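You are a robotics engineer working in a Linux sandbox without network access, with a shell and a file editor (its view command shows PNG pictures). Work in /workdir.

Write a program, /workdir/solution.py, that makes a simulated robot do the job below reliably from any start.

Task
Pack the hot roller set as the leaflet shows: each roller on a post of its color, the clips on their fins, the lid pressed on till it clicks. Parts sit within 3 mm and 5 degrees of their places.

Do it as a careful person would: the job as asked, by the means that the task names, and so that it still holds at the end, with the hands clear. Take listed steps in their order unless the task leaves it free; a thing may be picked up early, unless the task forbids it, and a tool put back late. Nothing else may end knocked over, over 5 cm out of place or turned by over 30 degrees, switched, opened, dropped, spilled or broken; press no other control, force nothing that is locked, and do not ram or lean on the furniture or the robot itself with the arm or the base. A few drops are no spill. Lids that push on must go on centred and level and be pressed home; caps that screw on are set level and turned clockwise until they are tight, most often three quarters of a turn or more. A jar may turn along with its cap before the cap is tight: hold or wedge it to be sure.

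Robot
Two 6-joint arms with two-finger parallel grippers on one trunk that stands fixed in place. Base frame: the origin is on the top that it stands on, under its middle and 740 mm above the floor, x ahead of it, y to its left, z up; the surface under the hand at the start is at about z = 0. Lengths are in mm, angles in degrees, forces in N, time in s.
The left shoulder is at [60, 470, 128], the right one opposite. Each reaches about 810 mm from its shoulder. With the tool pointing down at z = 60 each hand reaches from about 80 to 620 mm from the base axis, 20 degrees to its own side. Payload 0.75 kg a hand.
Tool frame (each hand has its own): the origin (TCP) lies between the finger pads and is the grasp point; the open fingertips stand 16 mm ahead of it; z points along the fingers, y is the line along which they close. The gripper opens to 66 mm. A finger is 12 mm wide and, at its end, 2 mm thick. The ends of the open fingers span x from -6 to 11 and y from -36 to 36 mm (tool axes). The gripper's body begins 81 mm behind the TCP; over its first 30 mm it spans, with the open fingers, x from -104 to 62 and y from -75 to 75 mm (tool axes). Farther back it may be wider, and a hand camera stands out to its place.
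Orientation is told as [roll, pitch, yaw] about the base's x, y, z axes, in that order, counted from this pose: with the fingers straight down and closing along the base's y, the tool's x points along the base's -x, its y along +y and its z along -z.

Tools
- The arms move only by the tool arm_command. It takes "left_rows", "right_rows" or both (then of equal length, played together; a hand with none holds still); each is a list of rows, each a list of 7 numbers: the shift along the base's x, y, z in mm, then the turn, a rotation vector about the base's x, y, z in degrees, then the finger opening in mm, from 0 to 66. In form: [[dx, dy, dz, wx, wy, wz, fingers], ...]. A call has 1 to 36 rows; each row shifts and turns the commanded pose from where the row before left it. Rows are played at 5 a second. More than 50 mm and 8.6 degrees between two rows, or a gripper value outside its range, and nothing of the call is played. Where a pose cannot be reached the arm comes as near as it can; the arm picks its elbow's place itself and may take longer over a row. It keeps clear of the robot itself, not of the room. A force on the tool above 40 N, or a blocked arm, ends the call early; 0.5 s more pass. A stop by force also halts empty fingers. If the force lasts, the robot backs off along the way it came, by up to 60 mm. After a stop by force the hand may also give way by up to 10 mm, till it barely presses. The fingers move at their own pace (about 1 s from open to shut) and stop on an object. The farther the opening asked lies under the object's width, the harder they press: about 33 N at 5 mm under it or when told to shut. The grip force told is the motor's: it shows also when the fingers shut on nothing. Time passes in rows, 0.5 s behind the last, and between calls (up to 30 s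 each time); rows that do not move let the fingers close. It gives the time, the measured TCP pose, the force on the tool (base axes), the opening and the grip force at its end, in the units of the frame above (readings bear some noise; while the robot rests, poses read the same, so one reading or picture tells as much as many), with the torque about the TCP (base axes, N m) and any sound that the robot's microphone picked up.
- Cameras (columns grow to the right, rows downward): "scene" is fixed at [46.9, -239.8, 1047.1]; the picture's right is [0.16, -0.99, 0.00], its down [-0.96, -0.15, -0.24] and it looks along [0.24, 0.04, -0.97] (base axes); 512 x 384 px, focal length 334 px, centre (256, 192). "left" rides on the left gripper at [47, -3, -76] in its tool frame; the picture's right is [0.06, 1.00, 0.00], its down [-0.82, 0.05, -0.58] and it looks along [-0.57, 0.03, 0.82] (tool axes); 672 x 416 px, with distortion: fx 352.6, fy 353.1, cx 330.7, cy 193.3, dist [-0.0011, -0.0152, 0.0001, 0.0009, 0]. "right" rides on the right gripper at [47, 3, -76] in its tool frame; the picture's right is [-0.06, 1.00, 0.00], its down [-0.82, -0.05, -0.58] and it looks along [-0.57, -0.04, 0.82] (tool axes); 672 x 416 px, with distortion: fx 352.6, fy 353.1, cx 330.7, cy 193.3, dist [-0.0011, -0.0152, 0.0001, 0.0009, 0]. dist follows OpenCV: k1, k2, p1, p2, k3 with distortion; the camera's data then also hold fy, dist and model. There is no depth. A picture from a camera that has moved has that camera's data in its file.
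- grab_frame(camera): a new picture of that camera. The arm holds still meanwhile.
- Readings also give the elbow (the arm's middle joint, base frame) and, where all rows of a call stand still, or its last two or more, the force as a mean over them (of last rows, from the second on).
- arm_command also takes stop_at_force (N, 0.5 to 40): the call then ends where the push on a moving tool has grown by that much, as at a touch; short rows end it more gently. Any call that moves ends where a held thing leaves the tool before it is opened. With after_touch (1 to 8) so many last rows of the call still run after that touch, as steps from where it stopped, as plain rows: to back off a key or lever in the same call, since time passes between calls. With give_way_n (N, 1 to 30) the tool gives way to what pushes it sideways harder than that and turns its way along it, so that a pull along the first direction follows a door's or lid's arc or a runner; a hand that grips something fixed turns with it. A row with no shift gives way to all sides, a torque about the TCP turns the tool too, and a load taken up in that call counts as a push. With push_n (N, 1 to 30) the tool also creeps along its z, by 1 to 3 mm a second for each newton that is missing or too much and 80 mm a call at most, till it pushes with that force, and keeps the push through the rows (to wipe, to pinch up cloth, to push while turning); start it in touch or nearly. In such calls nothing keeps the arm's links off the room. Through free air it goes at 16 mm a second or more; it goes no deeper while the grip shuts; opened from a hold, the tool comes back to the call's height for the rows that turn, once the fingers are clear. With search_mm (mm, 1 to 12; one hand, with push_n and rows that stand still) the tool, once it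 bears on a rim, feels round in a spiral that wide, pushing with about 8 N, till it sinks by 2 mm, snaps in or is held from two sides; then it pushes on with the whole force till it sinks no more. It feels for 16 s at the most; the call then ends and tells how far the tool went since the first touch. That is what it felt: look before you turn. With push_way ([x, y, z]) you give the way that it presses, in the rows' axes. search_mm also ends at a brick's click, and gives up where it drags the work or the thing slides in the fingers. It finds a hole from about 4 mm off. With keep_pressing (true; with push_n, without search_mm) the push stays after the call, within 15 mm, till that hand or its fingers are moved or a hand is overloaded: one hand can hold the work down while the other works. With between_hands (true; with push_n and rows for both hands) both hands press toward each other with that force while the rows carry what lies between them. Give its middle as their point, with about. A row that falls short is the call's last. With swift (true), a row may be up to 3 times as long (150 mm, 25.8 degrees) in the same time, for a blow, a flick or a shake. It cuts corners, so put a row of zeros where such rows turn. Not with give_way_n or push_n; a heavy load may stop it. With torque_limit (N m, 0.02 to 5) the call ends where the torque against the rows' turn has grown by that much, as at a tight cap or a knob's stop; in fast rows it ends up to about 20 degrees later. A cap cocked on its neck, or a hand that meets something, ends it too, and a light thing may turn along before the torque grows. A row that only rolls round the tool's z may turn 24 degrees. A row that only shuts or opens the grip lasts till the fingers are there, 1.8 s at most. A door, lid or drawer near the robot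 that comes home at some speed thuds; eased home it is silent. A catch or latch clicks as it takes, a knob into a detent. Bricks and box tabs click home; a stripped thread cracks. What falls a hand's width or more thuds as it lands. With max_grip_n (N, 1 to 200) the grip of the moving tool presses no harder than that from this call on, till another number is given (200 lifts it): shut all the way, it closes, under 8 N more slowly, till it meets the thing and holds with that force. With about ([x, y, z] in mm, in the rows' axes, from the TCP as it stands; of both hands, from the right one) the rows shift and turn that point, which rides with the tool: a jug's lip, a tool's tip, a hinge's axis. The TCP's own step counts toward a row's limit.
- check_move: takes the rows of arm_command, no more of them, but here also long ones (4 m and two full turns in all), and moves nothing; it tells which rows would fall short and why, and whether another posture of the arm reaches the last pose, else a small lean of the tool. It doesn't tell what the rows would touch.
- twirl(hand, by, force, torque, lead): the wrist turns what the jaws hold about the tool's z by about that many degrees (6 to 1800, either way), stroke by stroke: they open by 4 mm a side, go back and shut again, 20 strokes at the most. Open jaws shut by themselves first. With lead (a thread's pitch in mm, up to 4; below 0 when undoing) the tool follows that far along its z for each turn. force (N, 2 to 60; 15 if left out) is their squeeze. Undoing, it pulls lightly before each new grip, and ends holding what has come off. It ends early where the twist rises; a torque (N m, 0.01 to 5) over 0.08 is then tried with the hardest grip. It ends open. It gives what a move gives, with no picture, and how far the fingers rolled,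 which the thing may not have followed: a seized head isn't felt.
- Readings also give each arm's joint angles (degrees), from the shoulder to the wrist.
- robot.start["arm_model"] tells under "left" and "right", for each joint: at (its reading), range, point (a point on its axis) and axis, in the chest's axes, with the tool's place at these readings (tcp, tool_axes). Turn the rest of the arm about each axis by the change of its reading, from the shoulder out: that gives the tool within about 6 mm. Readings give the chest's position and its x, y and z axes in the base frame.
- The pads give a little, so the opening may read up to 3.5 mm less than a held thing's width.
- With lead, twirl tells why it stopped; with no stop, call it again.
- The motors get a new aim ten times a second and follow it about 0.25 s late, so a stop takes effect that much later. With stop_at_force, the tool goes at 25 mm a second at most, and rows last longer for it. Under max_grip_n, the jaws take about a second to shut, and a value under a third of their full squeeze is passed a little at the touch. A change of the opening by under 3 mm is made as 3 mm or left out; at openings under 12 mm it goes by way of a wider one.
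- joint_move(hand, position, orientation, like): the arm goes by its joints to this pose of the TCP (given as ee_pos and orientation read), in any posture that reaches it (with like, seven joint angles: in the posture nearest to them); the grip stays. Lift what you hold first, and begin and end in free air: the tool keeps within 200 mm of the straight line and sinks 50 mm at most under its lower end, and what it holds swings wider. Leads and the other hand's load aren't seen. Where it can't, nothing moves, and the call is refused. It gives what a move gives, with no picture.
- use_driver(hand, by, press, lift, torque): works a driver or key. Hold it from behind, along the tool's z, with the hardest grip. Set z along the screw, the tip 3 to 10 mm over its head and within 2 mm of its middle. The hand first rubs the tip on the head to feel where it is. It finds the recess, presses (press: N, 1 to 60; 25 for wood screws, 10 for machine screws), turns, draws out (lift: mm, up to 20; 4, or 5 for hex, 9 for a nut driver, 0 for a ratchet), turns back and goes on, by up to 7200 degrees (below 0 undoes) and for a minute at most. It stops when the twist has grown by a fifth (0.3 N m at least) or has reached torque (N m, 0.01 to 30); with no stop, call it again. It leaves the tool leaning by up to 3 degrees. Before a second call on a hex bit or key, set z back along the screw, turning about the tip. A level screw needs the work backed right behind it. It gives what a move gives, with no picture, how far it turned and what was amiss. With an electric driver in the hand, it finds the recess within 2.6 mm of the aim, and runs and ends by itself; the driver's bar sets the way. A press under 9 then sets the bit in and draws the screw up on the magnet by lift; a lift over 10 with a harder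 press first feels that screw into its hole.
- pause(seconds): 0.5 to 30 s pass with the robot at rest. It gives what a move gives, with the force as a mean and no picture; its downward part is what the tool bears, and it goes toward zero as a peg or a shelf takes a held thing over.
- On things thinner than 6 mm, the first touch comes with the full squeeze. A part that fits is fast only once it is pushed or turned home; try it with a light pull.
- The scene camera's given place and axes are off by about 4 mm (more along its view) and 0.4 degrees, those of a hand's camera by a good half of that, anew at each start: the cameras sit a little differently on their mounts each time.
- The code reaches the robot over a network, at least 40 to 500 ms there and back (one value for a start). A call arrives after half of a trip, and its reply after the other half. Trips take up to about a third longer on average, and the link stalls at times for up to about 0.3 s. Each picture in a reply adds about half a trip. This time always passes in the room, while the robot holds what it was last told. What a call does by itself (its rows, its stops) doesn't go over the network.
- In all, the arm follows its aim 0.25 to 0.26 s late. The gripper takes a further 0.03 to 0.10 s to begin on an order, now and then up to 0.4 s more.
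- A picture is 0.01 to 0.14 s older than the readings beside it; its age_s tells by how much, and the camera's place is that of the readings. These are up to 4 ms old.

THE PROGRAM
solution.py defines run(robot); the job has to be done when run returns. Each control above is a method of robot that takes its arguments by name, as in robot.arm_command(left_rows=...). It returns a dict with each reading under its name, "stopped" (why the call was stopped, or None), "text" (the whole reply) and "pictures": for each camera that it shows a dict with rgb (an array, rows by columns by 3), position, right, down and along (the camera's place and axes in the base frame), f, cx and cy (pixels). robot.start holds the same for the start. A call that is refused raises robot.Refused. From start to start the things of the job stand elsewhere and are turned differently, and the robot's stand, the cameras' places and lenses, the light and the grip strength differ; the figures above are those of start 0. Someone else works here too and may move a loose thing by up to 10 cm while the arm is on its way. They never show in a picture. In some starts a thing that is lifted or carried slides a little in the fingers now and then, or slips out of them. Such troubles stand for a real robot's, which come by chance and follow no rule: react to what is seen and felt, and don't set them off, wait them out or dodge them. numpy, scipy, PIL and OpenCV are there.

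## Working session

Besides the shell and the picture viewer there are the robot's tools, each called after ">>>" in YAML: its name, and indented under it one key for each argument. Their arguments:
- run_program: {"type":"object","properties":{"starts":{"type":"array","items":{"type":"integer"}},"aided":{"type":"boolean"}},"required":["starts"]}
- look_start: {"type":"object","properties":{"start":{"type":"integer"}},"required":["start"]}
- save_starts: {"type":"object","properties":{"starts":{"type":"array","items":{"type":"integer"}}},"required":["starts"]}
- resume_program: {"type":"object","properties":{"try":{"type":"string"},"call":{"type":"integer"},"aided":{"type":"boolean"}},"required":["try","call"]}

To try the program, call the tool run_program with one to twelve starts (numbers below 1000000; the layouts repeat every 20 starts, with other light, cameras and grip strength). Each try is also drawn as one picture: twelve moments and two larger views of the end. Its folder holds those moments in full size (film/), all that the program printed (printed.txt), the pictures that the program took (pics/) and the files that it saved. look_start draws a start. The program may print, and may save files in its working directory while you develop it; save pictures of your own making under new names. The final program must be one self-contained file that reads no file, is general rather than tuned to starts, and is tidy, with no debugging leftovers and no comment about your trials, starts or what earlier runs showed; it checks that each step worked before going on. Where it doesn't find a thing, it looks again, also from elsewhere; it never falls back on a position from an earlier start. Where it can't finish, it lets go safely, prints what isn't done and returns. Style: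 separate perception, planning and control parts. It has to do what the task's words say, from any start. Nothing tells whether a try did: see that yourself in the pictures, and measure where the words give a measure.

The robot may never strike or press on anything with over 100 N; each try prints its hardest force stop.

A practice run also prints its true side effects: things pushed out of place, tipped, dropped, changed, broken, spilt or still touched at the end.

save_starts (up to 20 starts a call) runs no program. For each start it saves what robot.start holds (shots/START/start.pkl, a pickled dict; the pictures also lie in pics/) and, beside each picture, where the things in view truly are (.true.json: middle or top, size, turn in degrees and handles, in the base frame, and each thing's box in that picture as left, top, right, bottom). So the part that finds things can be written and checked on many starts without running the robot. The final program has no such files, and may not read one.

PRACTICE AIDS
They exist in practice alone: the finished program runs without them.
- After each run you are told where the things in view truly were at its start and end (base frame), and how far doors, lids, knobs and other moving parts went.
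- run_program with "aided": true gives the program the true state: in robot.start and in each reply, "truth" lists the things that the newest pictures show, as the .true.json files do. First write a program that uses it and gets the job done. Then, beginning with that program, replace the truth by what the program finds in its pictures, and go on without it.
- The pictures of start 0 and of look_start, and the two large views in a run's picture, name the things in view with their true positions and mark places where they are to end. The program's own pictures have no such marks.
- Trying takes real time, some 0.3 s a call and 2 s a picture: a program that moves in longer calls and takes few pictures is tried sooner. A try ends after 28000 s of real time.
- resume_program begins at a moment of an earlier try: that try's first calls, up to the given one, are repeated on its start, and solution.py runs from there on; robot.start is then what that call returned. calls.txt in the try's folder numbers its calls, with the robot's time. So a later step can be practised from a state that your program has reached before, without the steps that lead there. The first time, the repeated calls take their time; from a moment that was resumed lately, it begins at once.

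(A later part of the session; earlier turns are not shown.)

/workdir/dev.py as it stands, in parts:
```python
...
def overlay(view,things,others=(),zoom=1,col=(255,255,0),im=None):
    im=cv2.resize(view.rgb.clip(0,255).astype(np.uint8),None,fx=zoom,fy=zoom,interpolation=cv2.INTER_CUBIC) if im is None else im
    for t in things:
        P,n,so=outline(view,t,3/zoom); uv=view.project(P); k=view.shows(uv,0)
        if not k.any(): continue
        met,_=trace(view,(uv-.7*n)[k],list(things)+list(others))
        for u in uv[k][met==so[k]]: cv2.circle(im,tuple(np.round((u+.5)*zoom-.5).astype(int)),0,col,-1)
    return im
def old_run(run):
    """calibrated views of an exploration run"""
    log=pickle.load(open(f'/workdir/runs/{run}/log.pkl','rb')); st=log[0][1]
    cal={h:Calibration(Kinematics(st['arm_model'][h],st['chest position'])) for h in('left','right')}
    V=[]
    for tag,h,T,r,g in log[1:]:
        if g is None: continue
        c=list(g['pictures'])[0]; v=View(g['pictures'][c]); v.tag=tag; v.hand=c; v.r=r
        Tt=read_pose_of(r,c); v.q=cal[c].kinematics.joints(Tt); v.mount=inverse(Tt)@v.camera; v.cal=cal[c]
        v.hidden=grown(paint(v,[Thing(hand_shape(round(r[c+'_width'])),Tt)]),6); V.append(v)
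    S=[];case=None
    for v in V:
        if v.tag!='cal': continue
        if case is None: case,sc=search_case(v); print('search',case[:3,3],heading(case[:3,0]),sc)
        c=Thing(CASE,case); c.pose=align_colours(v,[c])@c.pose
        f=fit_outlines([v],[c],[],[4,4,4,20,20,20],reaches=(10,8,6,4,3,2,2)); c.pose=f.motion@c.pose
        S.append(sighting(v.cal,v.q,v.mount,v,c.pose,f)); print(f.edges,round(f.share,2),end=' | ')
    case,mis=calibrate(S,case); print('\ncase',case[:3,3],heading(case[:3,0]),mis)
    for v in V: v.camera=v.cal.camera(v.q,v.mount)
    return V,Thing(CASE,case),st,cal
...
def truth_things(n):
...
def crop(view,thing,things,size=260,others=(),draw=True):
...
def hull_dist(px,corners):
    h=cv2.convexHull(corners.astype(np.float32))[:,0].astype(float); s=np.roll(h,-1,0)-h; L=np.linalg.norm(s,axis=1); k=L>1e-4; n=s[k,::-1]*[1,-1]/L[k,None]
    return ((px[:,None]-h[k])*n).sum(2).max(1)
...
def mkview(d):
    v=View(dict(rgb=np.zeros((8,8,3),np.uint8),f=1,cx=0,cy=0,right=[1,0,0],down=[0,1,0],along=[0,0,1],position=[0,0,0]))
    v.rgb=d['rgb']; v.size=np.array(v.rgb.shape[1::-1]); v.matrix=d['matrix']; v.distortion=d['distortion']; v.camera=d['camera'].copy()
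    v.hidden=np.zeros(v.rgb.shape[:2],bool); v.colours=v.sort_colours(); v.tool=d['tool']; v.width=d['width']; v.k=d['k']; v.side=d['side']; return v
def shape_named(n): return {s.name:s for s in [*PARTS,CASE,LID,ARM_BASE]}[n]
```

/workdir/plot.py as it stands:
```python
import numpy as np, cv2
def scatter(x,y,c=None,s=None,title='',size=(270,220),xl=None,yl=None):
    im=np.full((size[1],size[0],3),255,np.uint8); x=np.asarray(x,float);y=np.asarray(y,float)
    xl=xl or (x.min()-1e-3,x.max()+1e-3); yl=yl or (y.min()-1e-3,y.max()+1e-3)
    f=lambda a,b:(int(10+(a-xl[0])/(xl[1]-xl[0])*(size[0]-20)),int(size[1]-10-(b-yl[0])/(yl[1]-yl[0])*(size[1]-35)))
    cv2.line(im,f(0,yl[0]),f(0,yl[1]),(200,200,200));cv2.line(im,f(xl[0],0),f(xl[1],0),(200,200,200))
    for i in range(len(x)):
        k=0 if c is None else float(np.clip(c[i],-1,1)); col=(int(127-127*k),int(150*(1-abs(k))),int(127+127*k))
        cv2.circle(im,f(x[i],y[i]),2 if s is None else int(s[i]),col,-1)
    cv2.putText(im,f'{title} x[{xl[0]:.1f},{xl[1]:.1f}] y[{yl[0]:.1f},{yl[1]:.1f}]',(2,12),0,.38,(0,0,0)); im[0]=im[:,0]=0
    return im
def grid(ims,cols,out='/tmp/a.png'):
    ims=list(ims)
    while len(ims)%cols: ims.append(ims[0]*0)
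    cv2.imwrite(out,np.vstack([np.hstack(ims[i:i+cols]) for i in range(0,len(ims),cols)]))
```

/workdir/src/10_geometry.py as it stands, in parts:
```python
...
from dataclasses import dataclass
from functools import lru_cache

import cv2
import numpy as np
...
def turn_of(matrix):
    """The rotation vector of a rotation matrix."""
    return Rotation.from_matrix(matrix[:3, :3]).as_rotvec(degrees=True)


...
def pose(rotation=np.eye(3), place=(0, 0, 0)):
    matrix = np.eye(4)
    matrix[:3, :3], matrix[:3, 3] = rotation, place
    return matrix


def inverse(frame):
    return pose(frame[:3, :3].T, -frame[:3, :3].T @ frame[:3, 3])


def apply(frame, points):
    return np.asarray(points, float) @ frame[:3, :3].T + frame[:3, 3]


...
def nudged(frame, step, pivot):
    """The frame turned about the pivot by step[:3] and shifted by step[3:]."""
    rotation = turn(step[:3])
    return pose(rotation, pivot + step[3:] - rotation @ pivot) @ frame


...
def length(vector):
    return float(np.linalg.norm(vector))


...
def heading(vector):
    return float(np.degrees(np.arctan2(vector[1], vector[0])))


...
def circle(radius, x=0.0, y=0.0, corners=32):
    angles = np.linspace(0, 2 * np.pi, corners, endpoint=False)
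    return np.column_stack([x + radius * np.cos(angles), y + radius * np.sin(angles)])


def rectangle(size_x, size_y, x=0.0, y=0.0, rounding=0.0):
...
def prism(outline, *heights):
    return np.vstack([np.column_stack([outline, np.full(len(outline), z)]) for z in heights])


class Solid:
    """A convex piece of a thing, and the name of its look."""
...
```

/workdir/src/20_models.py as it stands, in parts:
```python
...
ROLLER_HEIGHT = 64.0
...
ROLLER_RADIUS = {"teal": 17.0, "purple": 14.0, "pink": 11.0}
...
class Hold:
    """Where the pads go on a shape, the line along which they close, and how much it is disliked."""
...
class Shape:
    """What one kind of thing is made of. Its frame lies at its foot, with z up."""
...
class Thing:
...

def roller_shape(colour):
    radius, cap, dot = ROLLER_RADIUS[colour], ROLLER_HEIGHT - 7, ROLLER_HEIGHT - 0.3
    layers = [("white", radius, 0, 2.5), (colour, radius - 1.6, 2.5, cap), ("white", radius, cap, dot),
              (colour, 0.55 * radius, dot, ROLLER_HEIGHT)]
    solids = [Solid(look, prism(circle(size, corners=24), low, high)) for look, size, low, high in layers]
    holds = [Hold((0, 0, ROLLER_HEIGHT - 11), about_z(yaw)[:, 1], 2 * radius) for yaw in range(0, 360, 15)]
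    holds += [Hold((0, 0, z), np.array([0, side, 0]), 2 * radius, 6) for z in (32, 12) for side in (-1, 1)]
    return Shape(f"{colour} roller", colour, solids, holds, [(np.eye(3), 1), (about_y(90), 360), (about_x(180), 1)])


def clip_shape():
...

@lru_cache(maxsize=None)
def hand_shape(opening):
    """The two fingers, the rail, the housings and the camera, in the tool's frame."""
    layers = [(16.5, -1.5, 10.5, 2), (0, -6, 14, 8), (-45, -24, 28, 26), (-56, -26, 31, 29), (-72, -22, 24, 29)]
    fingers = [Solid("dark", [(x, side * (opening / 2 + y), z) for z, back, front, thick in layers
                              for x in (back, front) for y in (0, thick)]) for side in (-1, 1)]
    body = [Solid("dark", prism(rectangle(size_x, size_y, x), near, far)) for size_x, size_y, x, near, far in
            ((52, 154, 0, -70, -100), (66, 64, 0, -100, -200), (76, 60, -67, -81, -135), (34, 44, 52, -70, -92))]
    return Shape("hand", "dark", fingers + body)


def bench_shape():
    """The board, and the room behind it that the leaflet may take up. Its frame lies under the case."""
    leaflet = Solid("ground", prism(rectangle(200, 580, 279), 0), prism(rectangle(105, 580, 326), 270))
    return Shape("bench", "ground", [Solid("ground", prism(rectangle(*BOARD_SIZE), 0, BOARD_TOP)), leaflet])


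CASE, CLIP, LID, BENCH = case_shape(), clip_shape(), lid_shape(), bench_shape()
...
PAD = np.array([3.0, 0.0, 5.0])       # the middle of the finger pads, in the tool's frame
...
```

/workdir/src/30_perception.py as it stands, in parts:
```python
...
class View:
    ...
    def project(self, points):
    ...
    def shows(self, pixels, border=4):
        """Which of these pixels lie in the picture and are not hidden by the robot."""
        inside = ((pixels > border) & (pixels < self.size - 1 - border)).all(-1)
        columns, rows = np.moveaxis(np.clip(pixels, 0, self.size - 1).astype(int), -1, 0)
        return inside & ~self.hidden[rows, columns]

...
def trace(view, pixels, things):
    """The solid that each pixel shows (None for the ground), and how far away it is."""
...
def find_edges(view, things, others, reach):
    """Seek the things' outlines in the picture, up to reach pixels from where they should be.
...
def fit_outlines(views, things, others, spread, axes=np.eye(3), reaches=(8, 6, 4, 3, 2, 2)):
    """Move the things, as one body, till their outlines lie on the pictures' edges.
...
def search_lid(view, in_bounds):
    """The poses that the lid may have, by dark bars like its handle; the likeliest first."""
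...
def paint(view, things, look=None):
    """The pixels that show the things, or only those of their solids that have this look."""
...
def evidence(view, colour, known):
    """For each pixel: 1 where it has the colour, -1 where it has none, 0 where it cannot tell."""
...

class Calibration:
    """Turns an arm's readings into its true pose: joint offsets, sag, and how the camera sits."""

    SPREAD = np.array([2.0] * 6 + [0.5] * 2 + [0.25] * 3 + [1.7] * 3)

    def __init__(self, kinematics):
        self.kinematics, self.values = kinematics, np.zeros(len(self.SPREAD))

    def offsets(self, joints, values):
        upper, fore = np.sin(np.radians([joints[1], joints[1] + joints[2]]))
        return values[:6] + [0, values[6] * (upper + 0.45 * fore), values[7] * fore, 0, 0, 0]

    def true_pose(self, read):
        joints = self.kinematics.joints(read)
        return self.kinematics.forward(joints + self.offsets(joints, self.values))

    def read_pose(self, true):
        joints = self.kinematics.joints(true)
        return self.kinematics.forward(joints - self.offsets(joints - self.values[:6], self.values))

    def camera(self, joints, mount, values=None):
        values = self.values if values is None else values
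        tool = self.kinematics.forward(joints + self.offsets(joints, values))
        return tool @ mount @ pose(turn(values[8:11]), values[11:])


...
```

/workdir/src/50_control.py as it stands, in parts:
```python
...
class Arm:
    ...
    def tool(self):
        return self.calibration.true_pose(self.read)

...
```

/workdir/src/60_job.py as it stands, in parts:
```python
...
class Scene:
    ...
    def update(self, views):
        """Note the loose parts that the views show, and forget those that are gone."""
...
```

View /tmp/a.png

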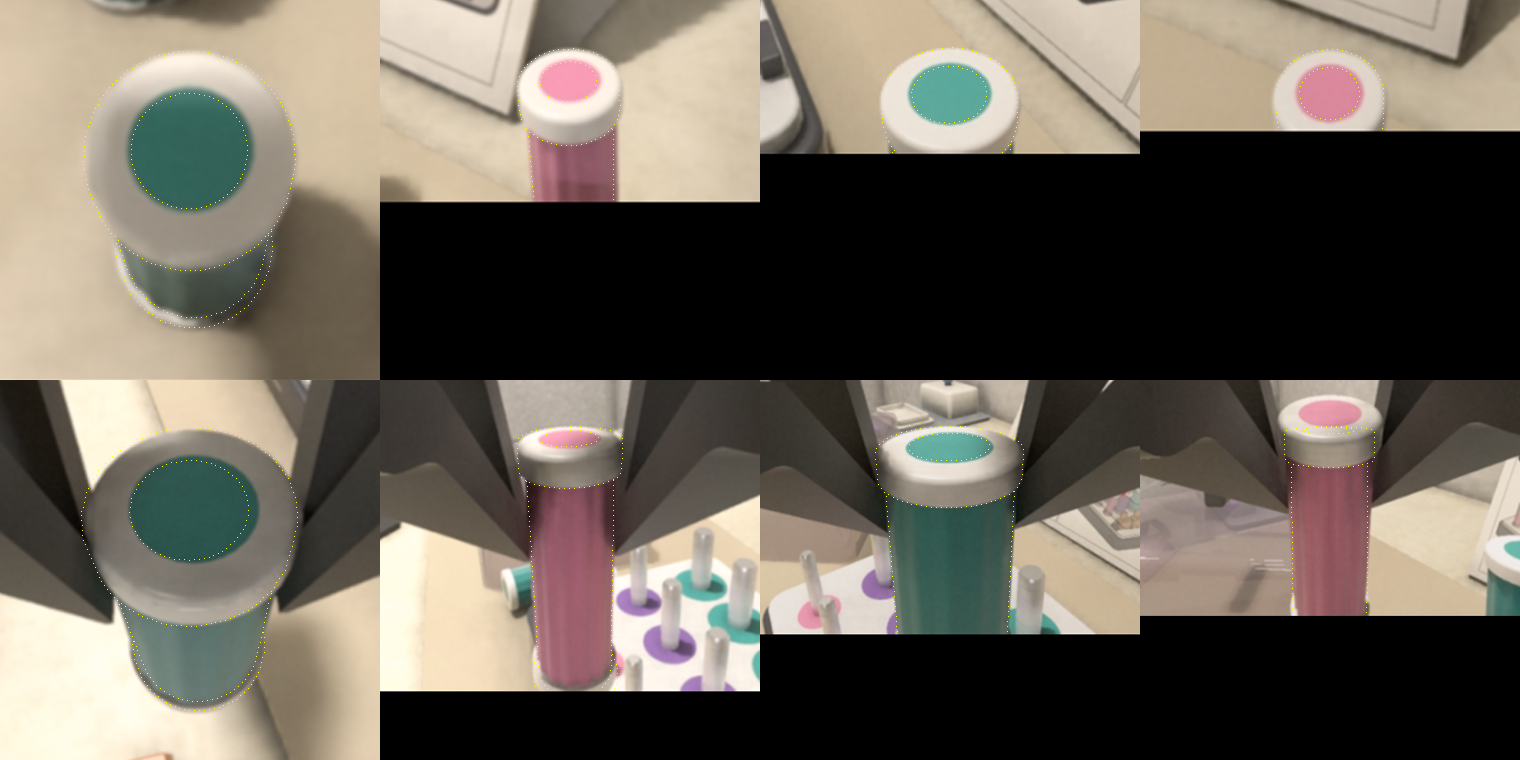

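```bash
cd /workdir && cat > /tmp/r4.py <<'E'
exec(open('/workdir/dev.py').read())
D=pickle.load(open('/tmp/fits007.pkl','rb'))
def build(colour):
    R=ROLLER_RADIUS[colour]
    def b(p):
        c=lambda r:circle(r,corners=32)
        return Shape('r',colour,[Solid('white',prism(c(R+p['foot']),0,p['fh'])),Solid(colour,prism(c(R-p['body']),p['fh'],64-p['cap'])),
          Solid('white',prism(c(R),64-p['cap'],61.5),prism(c(R-.6),63),prism(c(R-2),63.8)),Solid(colour,prism(c(p['dot']*R/10),63.8,64.0+p['up']))])
    return b
def fit6(v,b,p,free,T0,reaches=(6,4,3,3,2,2)):
    x=np.zeros(len(free)+5); n=len(free)
    def mk(x):
        q=dict(p); q.update({k:p[k]+x[i] for i,k in enumerate(free)})
        return q,Thing(b(q),nudged(T0,np.r_[x[n:n+2],0,x[n+2:]],apply(T0,[0,0,50])))
    for R in reaches:
        q,t=mk(x); P,nn,off=find_edges(v,[t],[],R); k=~np.isnan(off); P,nn,off=P[k],nn[k],off[k]; uv=v.project(P)
        met,_=trace(v,uv-.7*nn,[t]); obs=[(uv+nn*off[:,None])[met==s] for s in t.shape.solids]
        def res(x):
            q,t=mk(x); return np.r_[np.concatenate([hull_dist(o,v.project(apply(t.pose,s.points))) for s,o in zip(t.shape.solids,obs) if len(o)]),x[:n]/.5,x[n:]/10]
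        def jac(x):
            r=res(x); return np.column_stack([(res(x+.03*e)-r)/.03 for e in np.eye(len(x))])
        s=least_squares(res,x,jac,loss='cauchy',f_scale=.6,max_nfev=5); x=s.x
    q,t=mk(x); print({k:round(float(q[k]),2) for k in free},'in tool',apply(inverse(v.tool)@t.pose,[0,0,53]),'tilt',round(t.tilt,1),len(s.fun),np.median(abs(s.fun)).round(2)); return q,t
ims=[]
for run,k in (('007_start2',43),('007_start2',75),('007_start2',107),('007_start5',43),('007_start5',47),('007_start2',124),('007_start2',128),('007_start2',36)):
    l=[l for l in D[run] if l['k']==k][0]; v=mkview(l['views'][-1]); c=shape_named(l['name']).colour
    q,t=fit6(v,build(c),dict(foot=0,fh=2.5,body=1.2,cap=7,dot=5.8,up=.05),['foot','fh','body','cap','dot'],l['after'])
    ims.append(crop(v,t,[t],380))
grid(ims,4)
E
python3 /tmp/r4.py
```

```text
{'foot': -0.53, 'fh': 3.6, 'body': 1.63, 'cap': 6.8, 'dot': 5.93} in tool [ 3.95 -0.92  1.71] tilt 1.7 337 0.32
{'foot': -2.26, 'fh': 8.63, 'body': 2.1, 'cap': 6.57, 'dot': 5.99} in tool [ 3.74 -0.93  3.08] tilt 4.3 296 0.33
{'foot': -0.01, 'fh': 2.59, 'body': 1.28, 'cap': 6.92, 'dot': 5.92} in tool [ 3.45 -0.72  1.72] tilt 1.0 284 0.3
{'foot': 0.0, 'fh': 2.5, 'body': 1.41, 'cap': 6.23, 'dot': 5.71} in tool [ 3.99  0.41 -0.75] tilt 1.8 257 0.34
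{'foot': 0.0, 'fh': 2.5, 'body': 1.85, 'cap': 5.98, 'dot': 5.65} in tool [ 4.79  0.38 -1.77] tilt 1.5 263 0.25
{'foot': -0.28, 'fh': 6.14, 'body': 1.52, 'cap': 6.25, 'dot': 5.57} in tool [ 3.59 -0.84 -2.01] tilt 2.2 262 0.32
{'foot': 0.96, 'fh': 2.63, 'body': 1.48, 'cap': 6.29, 'dot': 5.64} in tool [ 3.35 -0.86 -1.63] tilt 1.1 214 0.29
{'foot': -0.96, 'fh': 2.35, 'body': 0.81, 'cap': 6.34, 'dot': 5.82} in tool [ 0.86 -2.33 79.13] tilt 1.1 210 0.24
```

View /tmp/a.png

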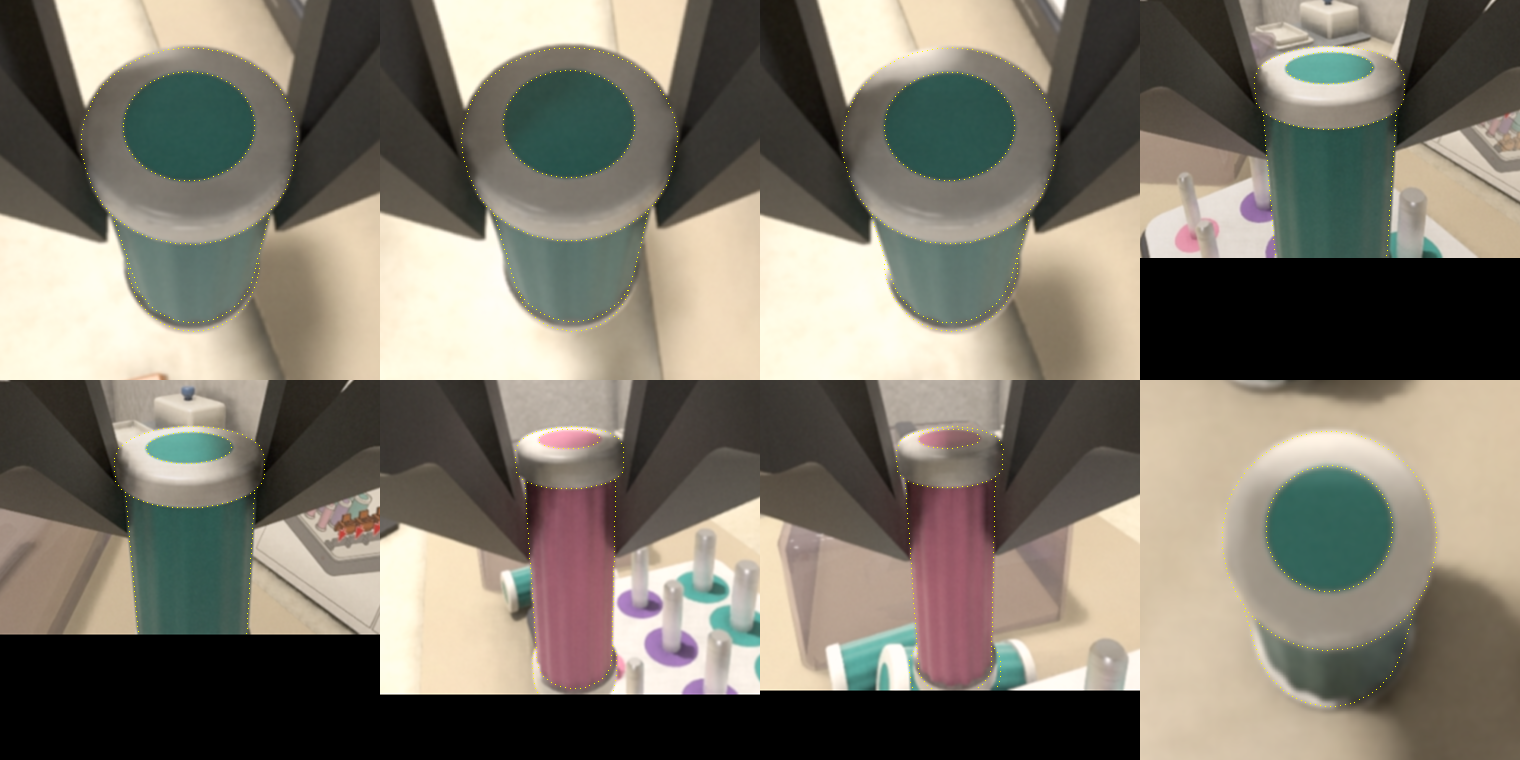

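```bash
cd /workdir && python3 - <<'E'
import re
p='src/20_models.py'; s=open(p).read()
a=s.index('def roller_shape'); b=s.index('    holds = [Hold((0, 0, ROLLER_HEIGHT - 11)')
s=s[:a]+'''def roller_shape(colour):
    radius, top = ROLLER_RADIUS[colour], ROLLER_HEIGHT

    def disc(size, *heights):
        return prism(circle(size, corners=24), *heights)

    solids = [Solid("white", disc(radius, 0, 3.5)), Solid(colour, disc(radius - 1.4, 3.5, top - 6.4)),
              Solid("white", disc(radius, top - 6.4, top - 2.5), disc(radius - 2, top - 0.3)),
              Solid(colour, disc(0.58 * radius, top - 0.3, top))]
'''+s[b:]
a=s.index('@lru_cache(maxsize=None)\ndef hand_shape'); b=s.index('def bench_shape')
s=s[:a]+'''@lru_cache(maxsize=None)
def fingers_shape(opening):
    """The two fingers, in the tool's frame."""
    layers = [(16.5, -1.5, 10.5, 2), (0, -6, 14, 8), (-45, -24, 28, 26), (-56, -26, 31, 29), (-72, -22, 24, 29)]
    return Shape("fingers", "dark", [Solid("dark", [(x, side * (opening / 2 + y), z) for z, back, front, thick in layers
                                                    for x in (back, front) for y in (0, thick)]) for side in (-1, 1)])


@lru_cache(maxsize=None)
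def hand_shape(opening):
    """The fingers, the rail, the housings and the camera, in the tool's frame."""
    body = [Solid("dark", prism(rectangle(size_x, size_y, x), near, far)) for size_x, size_y, x, near, far in
            ((52, 154, 0, -70, -100), (66, 64, 0, -100, -200), (76, 60, -67, -81, -135), (34, 44, 52, -70, -92))]
    return Shape("hand", "dark", fingers_shape(opening).solids + body)


'''+s[b:]
open(p,'w').write(s)
p='src/30_perception.py'; s=open(p).read()
s=s.replace('''class Calibration:''','''def slide_to_colour(view, held, tool, known):
    """The held thing slid and turned between the pads to where it best covers its colour."""
    votes, axes = evidence(view, held.shape.colour, known), tool[:3, :3]

    def slid(x):
        return Thing(held.shape, nudged(held.pose, np.r_[axes @ [0, x[0], 0], axes @ [x[1], 0, x[2]]], apply(tool, PAD)))

    @lru_cache(maxsize=None)
    def score(x):
        return votes[paint(view, [slid(x)], held.shape.colour)].sum() - 2 * length(x) ** 2

    best = (0, 0, 0)
    for step in (6, 6, 6, 6, 3, 3, 3, 1.5, 1.5, 1.5):
        best = max(product(*((x, x - step, x + step) for x in best)), key=score)
    return slid(best)


def fit_held(view, held, fingers, known):
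    """The held thing as the hand's camera shows it, and the share of its outline that was found."""
    axes, others = fingers.pose[:3, :3], known + [fingers]
    stayed = fit_outlines([view], [held], others, (0.3, 0.2, 0.5, 1, 1, 1), axes, (10, 8, 6, 4, 3, 2))
    start = slide_to_colour(view, held, fingers.pose, known)
    slid = fit_outlines([view], [start], others, (0.5, 3, 1, 3, 1, 3), axes, (10, 8, 6, 4, 3, 2))
    thing, fit = (start, slid) if slid.edges > 1.15 * stayed.edges else (held, stayed)
    return Thing(thing.shape, fit.motion @ thing.pose), fit.share


class Calibration:''')
open(p,'w').write(s)
p='src/10_geometry.py'; s=open(p).read()
s=s.replace('from functools import lru_cache\n','from functools import lru_cache\nfrom itertools import product\n')
open(p,'w').write(s)
p='dev.py'; s=open(p).read()
s=s.replace('Thing(hand_shape(round(r[c','Thing(fingers_shape(round(r[c')
open(p,'w').write(s)
E
cat > /tmp/r5.py <<'E'
exec(open('/workdir/dev.py').read())
import time
D=pickle.load(open('/tmp/fits007.pkl','rb'))
ims=[]; rng=np.random.default_rng(0)
for run,k in (('007_start2',43),('007_start2',107),('007_start5',43),('007_start5',69),('007_start2',124),('007_start2',148),('007_start5',94),('007_start2',75)):
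    l=[l for l in D[run] if l['k']==k][0]; v=mkview(l['views'][-1]); t=Thing(shape_named(l['name']),l['before']); O=[Thing(shape_named(n),p) for n,p in l['others']]
    F=Thing(fingers_shape(round(v.width)),v.tool); t0=time.time()
    r,sh=fit_held(v,t,F,O); A=v.tool[:3,:3]
    print(run,k,l['name'],round(sh,2),'foot d',A.T@(r.pose-t.pose)[:3,3],'rot',A.T@turn_of(r.pose@inverse(t.pose)),round(time.time()-t0,2))
    ims.append(crop(v,r,[r],300,[F]))
    for i in range(4):
        x=rng.normal(size=3)*[8,4,4]; t2=Thing(t.shape,nudged(t.pose,np.r_[A@[0,x[0],0],A@[x[1],0,x[2]]],apply(v.tool,PAD)))
        r2,sh=fit_held(v,t2,F,O); print('    ',x,round(sh,2),'foot err',(r2.pose-r.pose)[:3,3],'rot',A.T@turn_of(r2.pose@inverse(r.pose)))
grid(ims,4)
E
python3 /tmp/r5.py
```

```text
007_start2 43 teal roller 0.75 foot d [ 0.93 -1.1  -2.09] rot [ 0.23 -0.37  0.04] 0.09
     [ 1.01 -0.53  2.56] 0.69 foot err [-0.37 -0.39 -0.18] rot [-0.24  0.55 -0.02]
     [ 0.84 -2.14  1.45] 0.7 foot err [-0.28 -0.3  -0.17] rot [-0.19  0.44 -0.01]
     [10.43  3.79 -2.81] 0.74 foot err [0.64 0.52 0.03] rot [ 0.46 -0.65  0.33]
     [-10.12  -2.49   0.17] 0.76 foot err [0.64 0.43 0.05] rot [ 0.47 -0.57  0.34]
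007_start2 107 teal roller 0.76 foot d [ 1.26 -0.83 -2.09] rot [ 0.07 -0.29  0.05] 0.1
     [-18.6   -0.88  -4.98] 0.75 foot err [0.66 1.38 0.02] rot [ 0.25 -1.37  0.15]
     [-5.86 -2.18 -1.27] 0.75 foot err [0.01 0.17 0.24] rot [-0.02 -0.27  0.13]
     [ 3.29  4.17 -0.51] 0.75 foot err [0.   0.15 0.25] rot [-0.02 -0.27  0.09]
     [10.93 -2.66  1.41] 0.75 foot err [0.01 0.14 0.21] rot [-0.01 -0.24  0.11]
007_start5 43 teal roller 0.84 foot d [ 1.47  1.02 -4.58] rot [-0.36 -0.39  0.73] 0.1
     [ 7.23  0.38 -2.97] 0.9 foot err [0.22 0.6  0.13] rot [ 0.02 -0.68  0.2 ]
     [-7.37 -1.83  0.88] 0.9 foot err [0.21 0.58 0.14] rot [ 0.   -0.67  0.2 ]
     [-8.08 -0.84 -0.64] 0.9 foot err [0.24 0.61 0.14] rot [ 0.02 -0.7   0.21]
     [4.33 0.86 1.42] 0.9 foot err [0.21 0.58 0.14] rot [ 0.01 -0.67  0.21]
007_start5 69 pink roller 0.83 foot d [ 1.69  1.16 -8.02] rot [-0.7  -0.15  1.01] 0.09
     [-5.23 -0.52  3.14] 0.86 foot err [-0.13 -0.05  0.76] rot [ 0.12 -0.97  0.24]
     [11.95 -5.04  6.06] 0.86 foot err [-0.16 -0.1   0.75] rot [ 0.12 -0.92  0.24]
     [10.77  3.13  1.06] 0.87 foot err [-0.15 -0.07  0.75] rot [ 0.11 -0.93  0.26]
     [-2.51  5.83  7.84] 0.88 foot err [-0.08  0.04  0.77] rot [ 0.11 -1.07  0.25]
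007_start2 124 pink roller 0.78 foot d [-0.99 -0.06 -4.32] rot [-0.53 -2.23  0.77] 0.1
     [14.41  5.26  1.43] 0.79 foot err [ 0.    0.02 -0.03] rot [-0.02  0.02 -0.01]
     [-9.67 -0.02  2.63] 0.79 foot err [ 0.01  0.02 -0.02] rot [-0.02  0.01 -0.01]
     [-10.31   1.58   1.72] 0.78 foot err [-0.   -0.02  0.  ] rot [ 0.01  0.   -0.01]
     [ 5.57 -4.74 -2.65] 0.78 foot err [-0.01 -0.02  0.  ] rot [ 0.   -0.    0.02]
007_start2 148 clip 0.52 foot d [ 0.63 -1.13 -2.8 ] rot [ 0.47  0.03 -0.44] 0.11
     [-3.49 -4.68  6.96] 0.57 foot err [-0.51 -0.1   0.87] rot [ 0.19 -0.08  0.13]
     [-3.97  1.32 -1.03] 0.55 foot err [-0.53 -0.1   0.96] rot [ 0.17 -0.18  0.12]
     [12.67  5.28  2.53] 0.56 foot err [-0.55 -0.11  0.88] rot [ 0.2  -0.03  0.08]
     [-17.63   0.21   2.73] 0.5 foot err [-0.14  0.09  1.04] rot [-0.1  -3.72  0.07]
007_start5 94 clip 0.61 foot d [ 2.87 -0.46 -1.7 ] rot [-0.19  0.01 -0.23] 0.12
     [ 8.03 -2.47  7.29] 0.65 foot err [-0.21  0.43  0.4 ] rot [-0.31 -0.03 -0.97]
     [-10.56  -2.65   3.74] 0.67 foot err [-0.05  0.28  0.24] rot [-0.32 -0.4  -0.56]
     [0.39 8.01 0.75] 0.64 foot err [-0.09  0.36  0.3 ] rot [-0.29 -0.37 -0.76]
     [-5.07 -1.51 -4.36] 0.61 foot err [-0.13  0.34  0.32] rot [-0.31 -0.2  -0.66]
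007_start2 75 teal roller 0.75 foot d [ 0.53 -1.14 -1.1 ] rot [0.23 0.   0.06] 0.08
     [-10.22   2.52   2.32] 0.75 foot err [ 0.1  -0.01  0.03] rot [ 0.09 -0.    0.28]
     [10.36 -3.02  6.76] 0.76 foot err [ 0.13 -0.    0.03] rot [ 0.12 -0.01  0.23]
     [-2.3   6.3  -1.73] 0.76 foot err [ 0.11 -0.01  0.03] rot [ 0.11 -0.01  0.22]
     [-5.88  1.    4.13] 0.76 foot err [0.12 0.   0.03] rot [ 0.11 -0.02  0.25]
```

View /tmp/a.png

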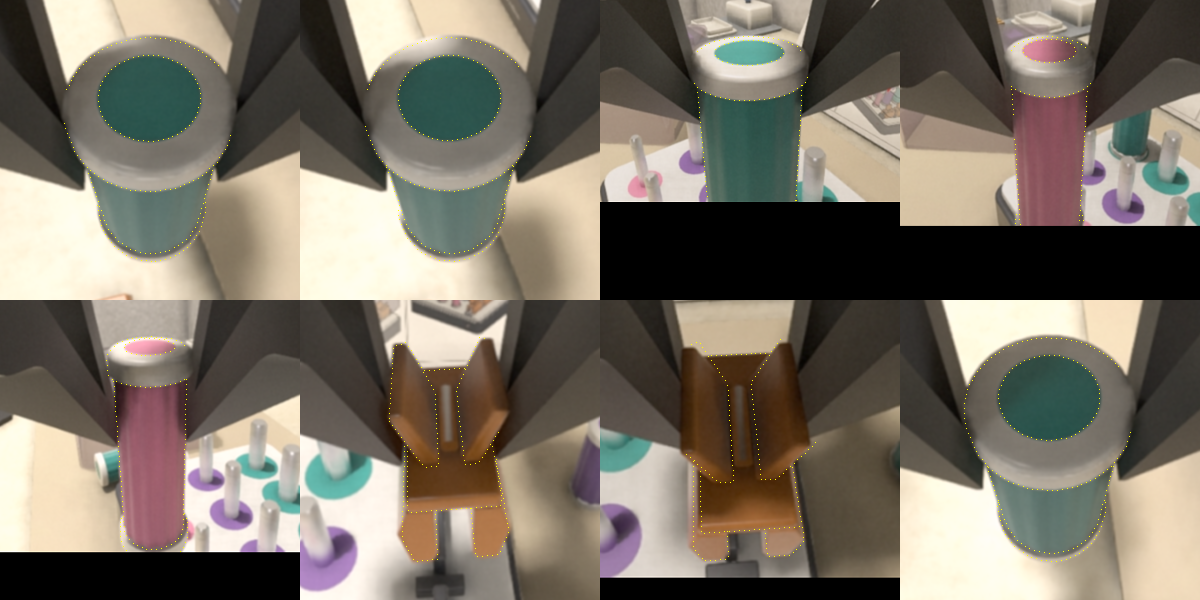

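```bash
cd /workdir && cat > /tmp/r6.py <<'E'
exec(open('/workdir/dev.py').read())
ims=[]
for run,n in (('006_start0',0),('006_start5',5)):
    V,case,st,cal=old_run(run); lid=[t for t in truth_things(n) if t.shape is LID][0]; print('truth',lid.pose[:3,3],lid.t['yaw'],lid.t['size'])
    print([(i,v.tag,v.hand[0]) for i,v in enumerate(V)])
    for i,v in enumerate(V):
        if v.hand=='left' and v.shows(v.project(apply(lid.pose,[0,0,95]))):
            c=search_lid(v,lambda p:True); out=[]
            for P in c:
                t=Thing(LID,P); f=fit_outlines([v],[t],[case],(.3,.3,6,10,10,.5),reaches=(14,10,8,6,4,3,2)); t.pose=f.motion@P
                out.append((P[:2,3].round(),f.edges,round(f.share,2),t.pose[:3,3].round(1),round(heading(t.pose[:3,0]),1)))
                if f.share>.6 and len(ims)<6 and i%2: ims.append(np.ascontiguousarray(overlay(v,[t],[case])[::-1,::-1,::-1][::1,::1]))
            print(i,v.tag,round(length(v.place-lid.middle)),*out)
grid([cv2.resize(i,None,fx=.7,fy=.7,interpolation=cv2.INTER_AREA) for i in ims],3)
E
python3 /tmp/r6.py 2>&1 | sed 's/array//g' | cut -c1-330
```

```text
search [360.56 -32.73  51.  ] -4.000000000000019 0.7196391659637752
768 0.88 | 912 0.95 | 778 0.89 | 667 0.93 | 819 0.9 | 811 0.86 | 708 0.76 | 709 0.86 | 
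case [359.13 -28.02  51.02] 0.2403713415725358 [0.45 0.71 0.74 0.25 0.59 0.55 1.15 1.28]
truth [352. 191.   8.] 179.0 [213.0, 163.0, 102.0]
[(0, 'cal', 'l'), (1, 'cal', 'l'), (2, 'cal', 'l'), (3, 'cal', 'l'), (4, 'lid', 'l'), (5, 'lid', 'l'), (6, 'lid', 'l'), (7, 'lid', 'l'), (8, 'lid', 'l'), (9, 'cal', 'r'), (10, 'cal', 'r'), (11, 'cal', 'r'), (12, 'cal', 'r'), (13, 'fing', 'r'), (14, 'fing', 'r'), (15, 'fing', 'r'), (16, 'fing', 'r'), (17, 'side', 'l'), (18, 'side
4 lid 336 (([352., 192.]), 288, 0.94, ([350.6, 192.3,   8.6]), 89.3) (([250.,  20.]), 56, 0.44, ([255.2,   8.3,   9. ]), -0.0) (([212., 148.]), 49, 0.2, ([210.6, 151.1,   9.1]), 10.5) (([185., 235.]), 53, 0.22, ([186. , 234.8,   9. ]), 12.8)
5 lid 311 (([368., -10.]), 35, 0.31, ([370.4, -15.5,   9.2]), 34.8) (([348., 200.]), 211, 0.81, ([351.8, 193.4,   8.7]), 89.0) (([520., 195.]), 21, 0.14, ([510.2, 197.4,   8.9]), 67.6) (([450.,  38.]), 49, 0.28, ([437.8,  34.9,   9. ]), 92.4)
6 lid 343 (([315., -78.]), 29, 0.18, ([305.4, -64.6,   9. ]), 3.6) (([448., -80.]), 43, 0.3, ([449.2, -79.8,   9. ]), 1.1) (([ 382., -128.]), 36, 0.27, ([ 386.7, -139.9,    9.1]), 7.8) (([352., 200.]), 221, 0.83, ([351.7, 192.6,   8.6]), 89.4)
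7 lid 274 (([360., 118.]), 60, 0.22, ([360.2, 114.9,   9.2]), 98.7) (([352., 192.]), 314, 0.96, ([351. , 193.3,   9.9]), 89.1) (([290., 285.]), 72, 0.28, ([287.2, 289. ,   9.2]), 49.0)
8 lid 210 (([358., 190.]), 292, 0.9, ([349.7, 193.6,  10.3]), 89.0)
search [345.   22.2  51. ] 0.0 0.6539827077171814
885 0.91 | 839 0.9 | 736 0.74 | 740 0.9 | 
case [364.08  14.    51.22] -0.42917410081714963 [0.53 0.77 1.39 1.78]
truth [352. 303.   8.] -128.0 [213.0, 163.0, 102.0]
[(0, 'cal', 'r'), (1, 'cal', 'r'), (2, 'cal', 'r'), (3, 'cal', 'r'), (4, 'clip', 'r'), (5, 'clip', 'r'), (6, 'clip', 'r'), (7, 'clip', 'r'), (8, 'clip', 'r')]
```

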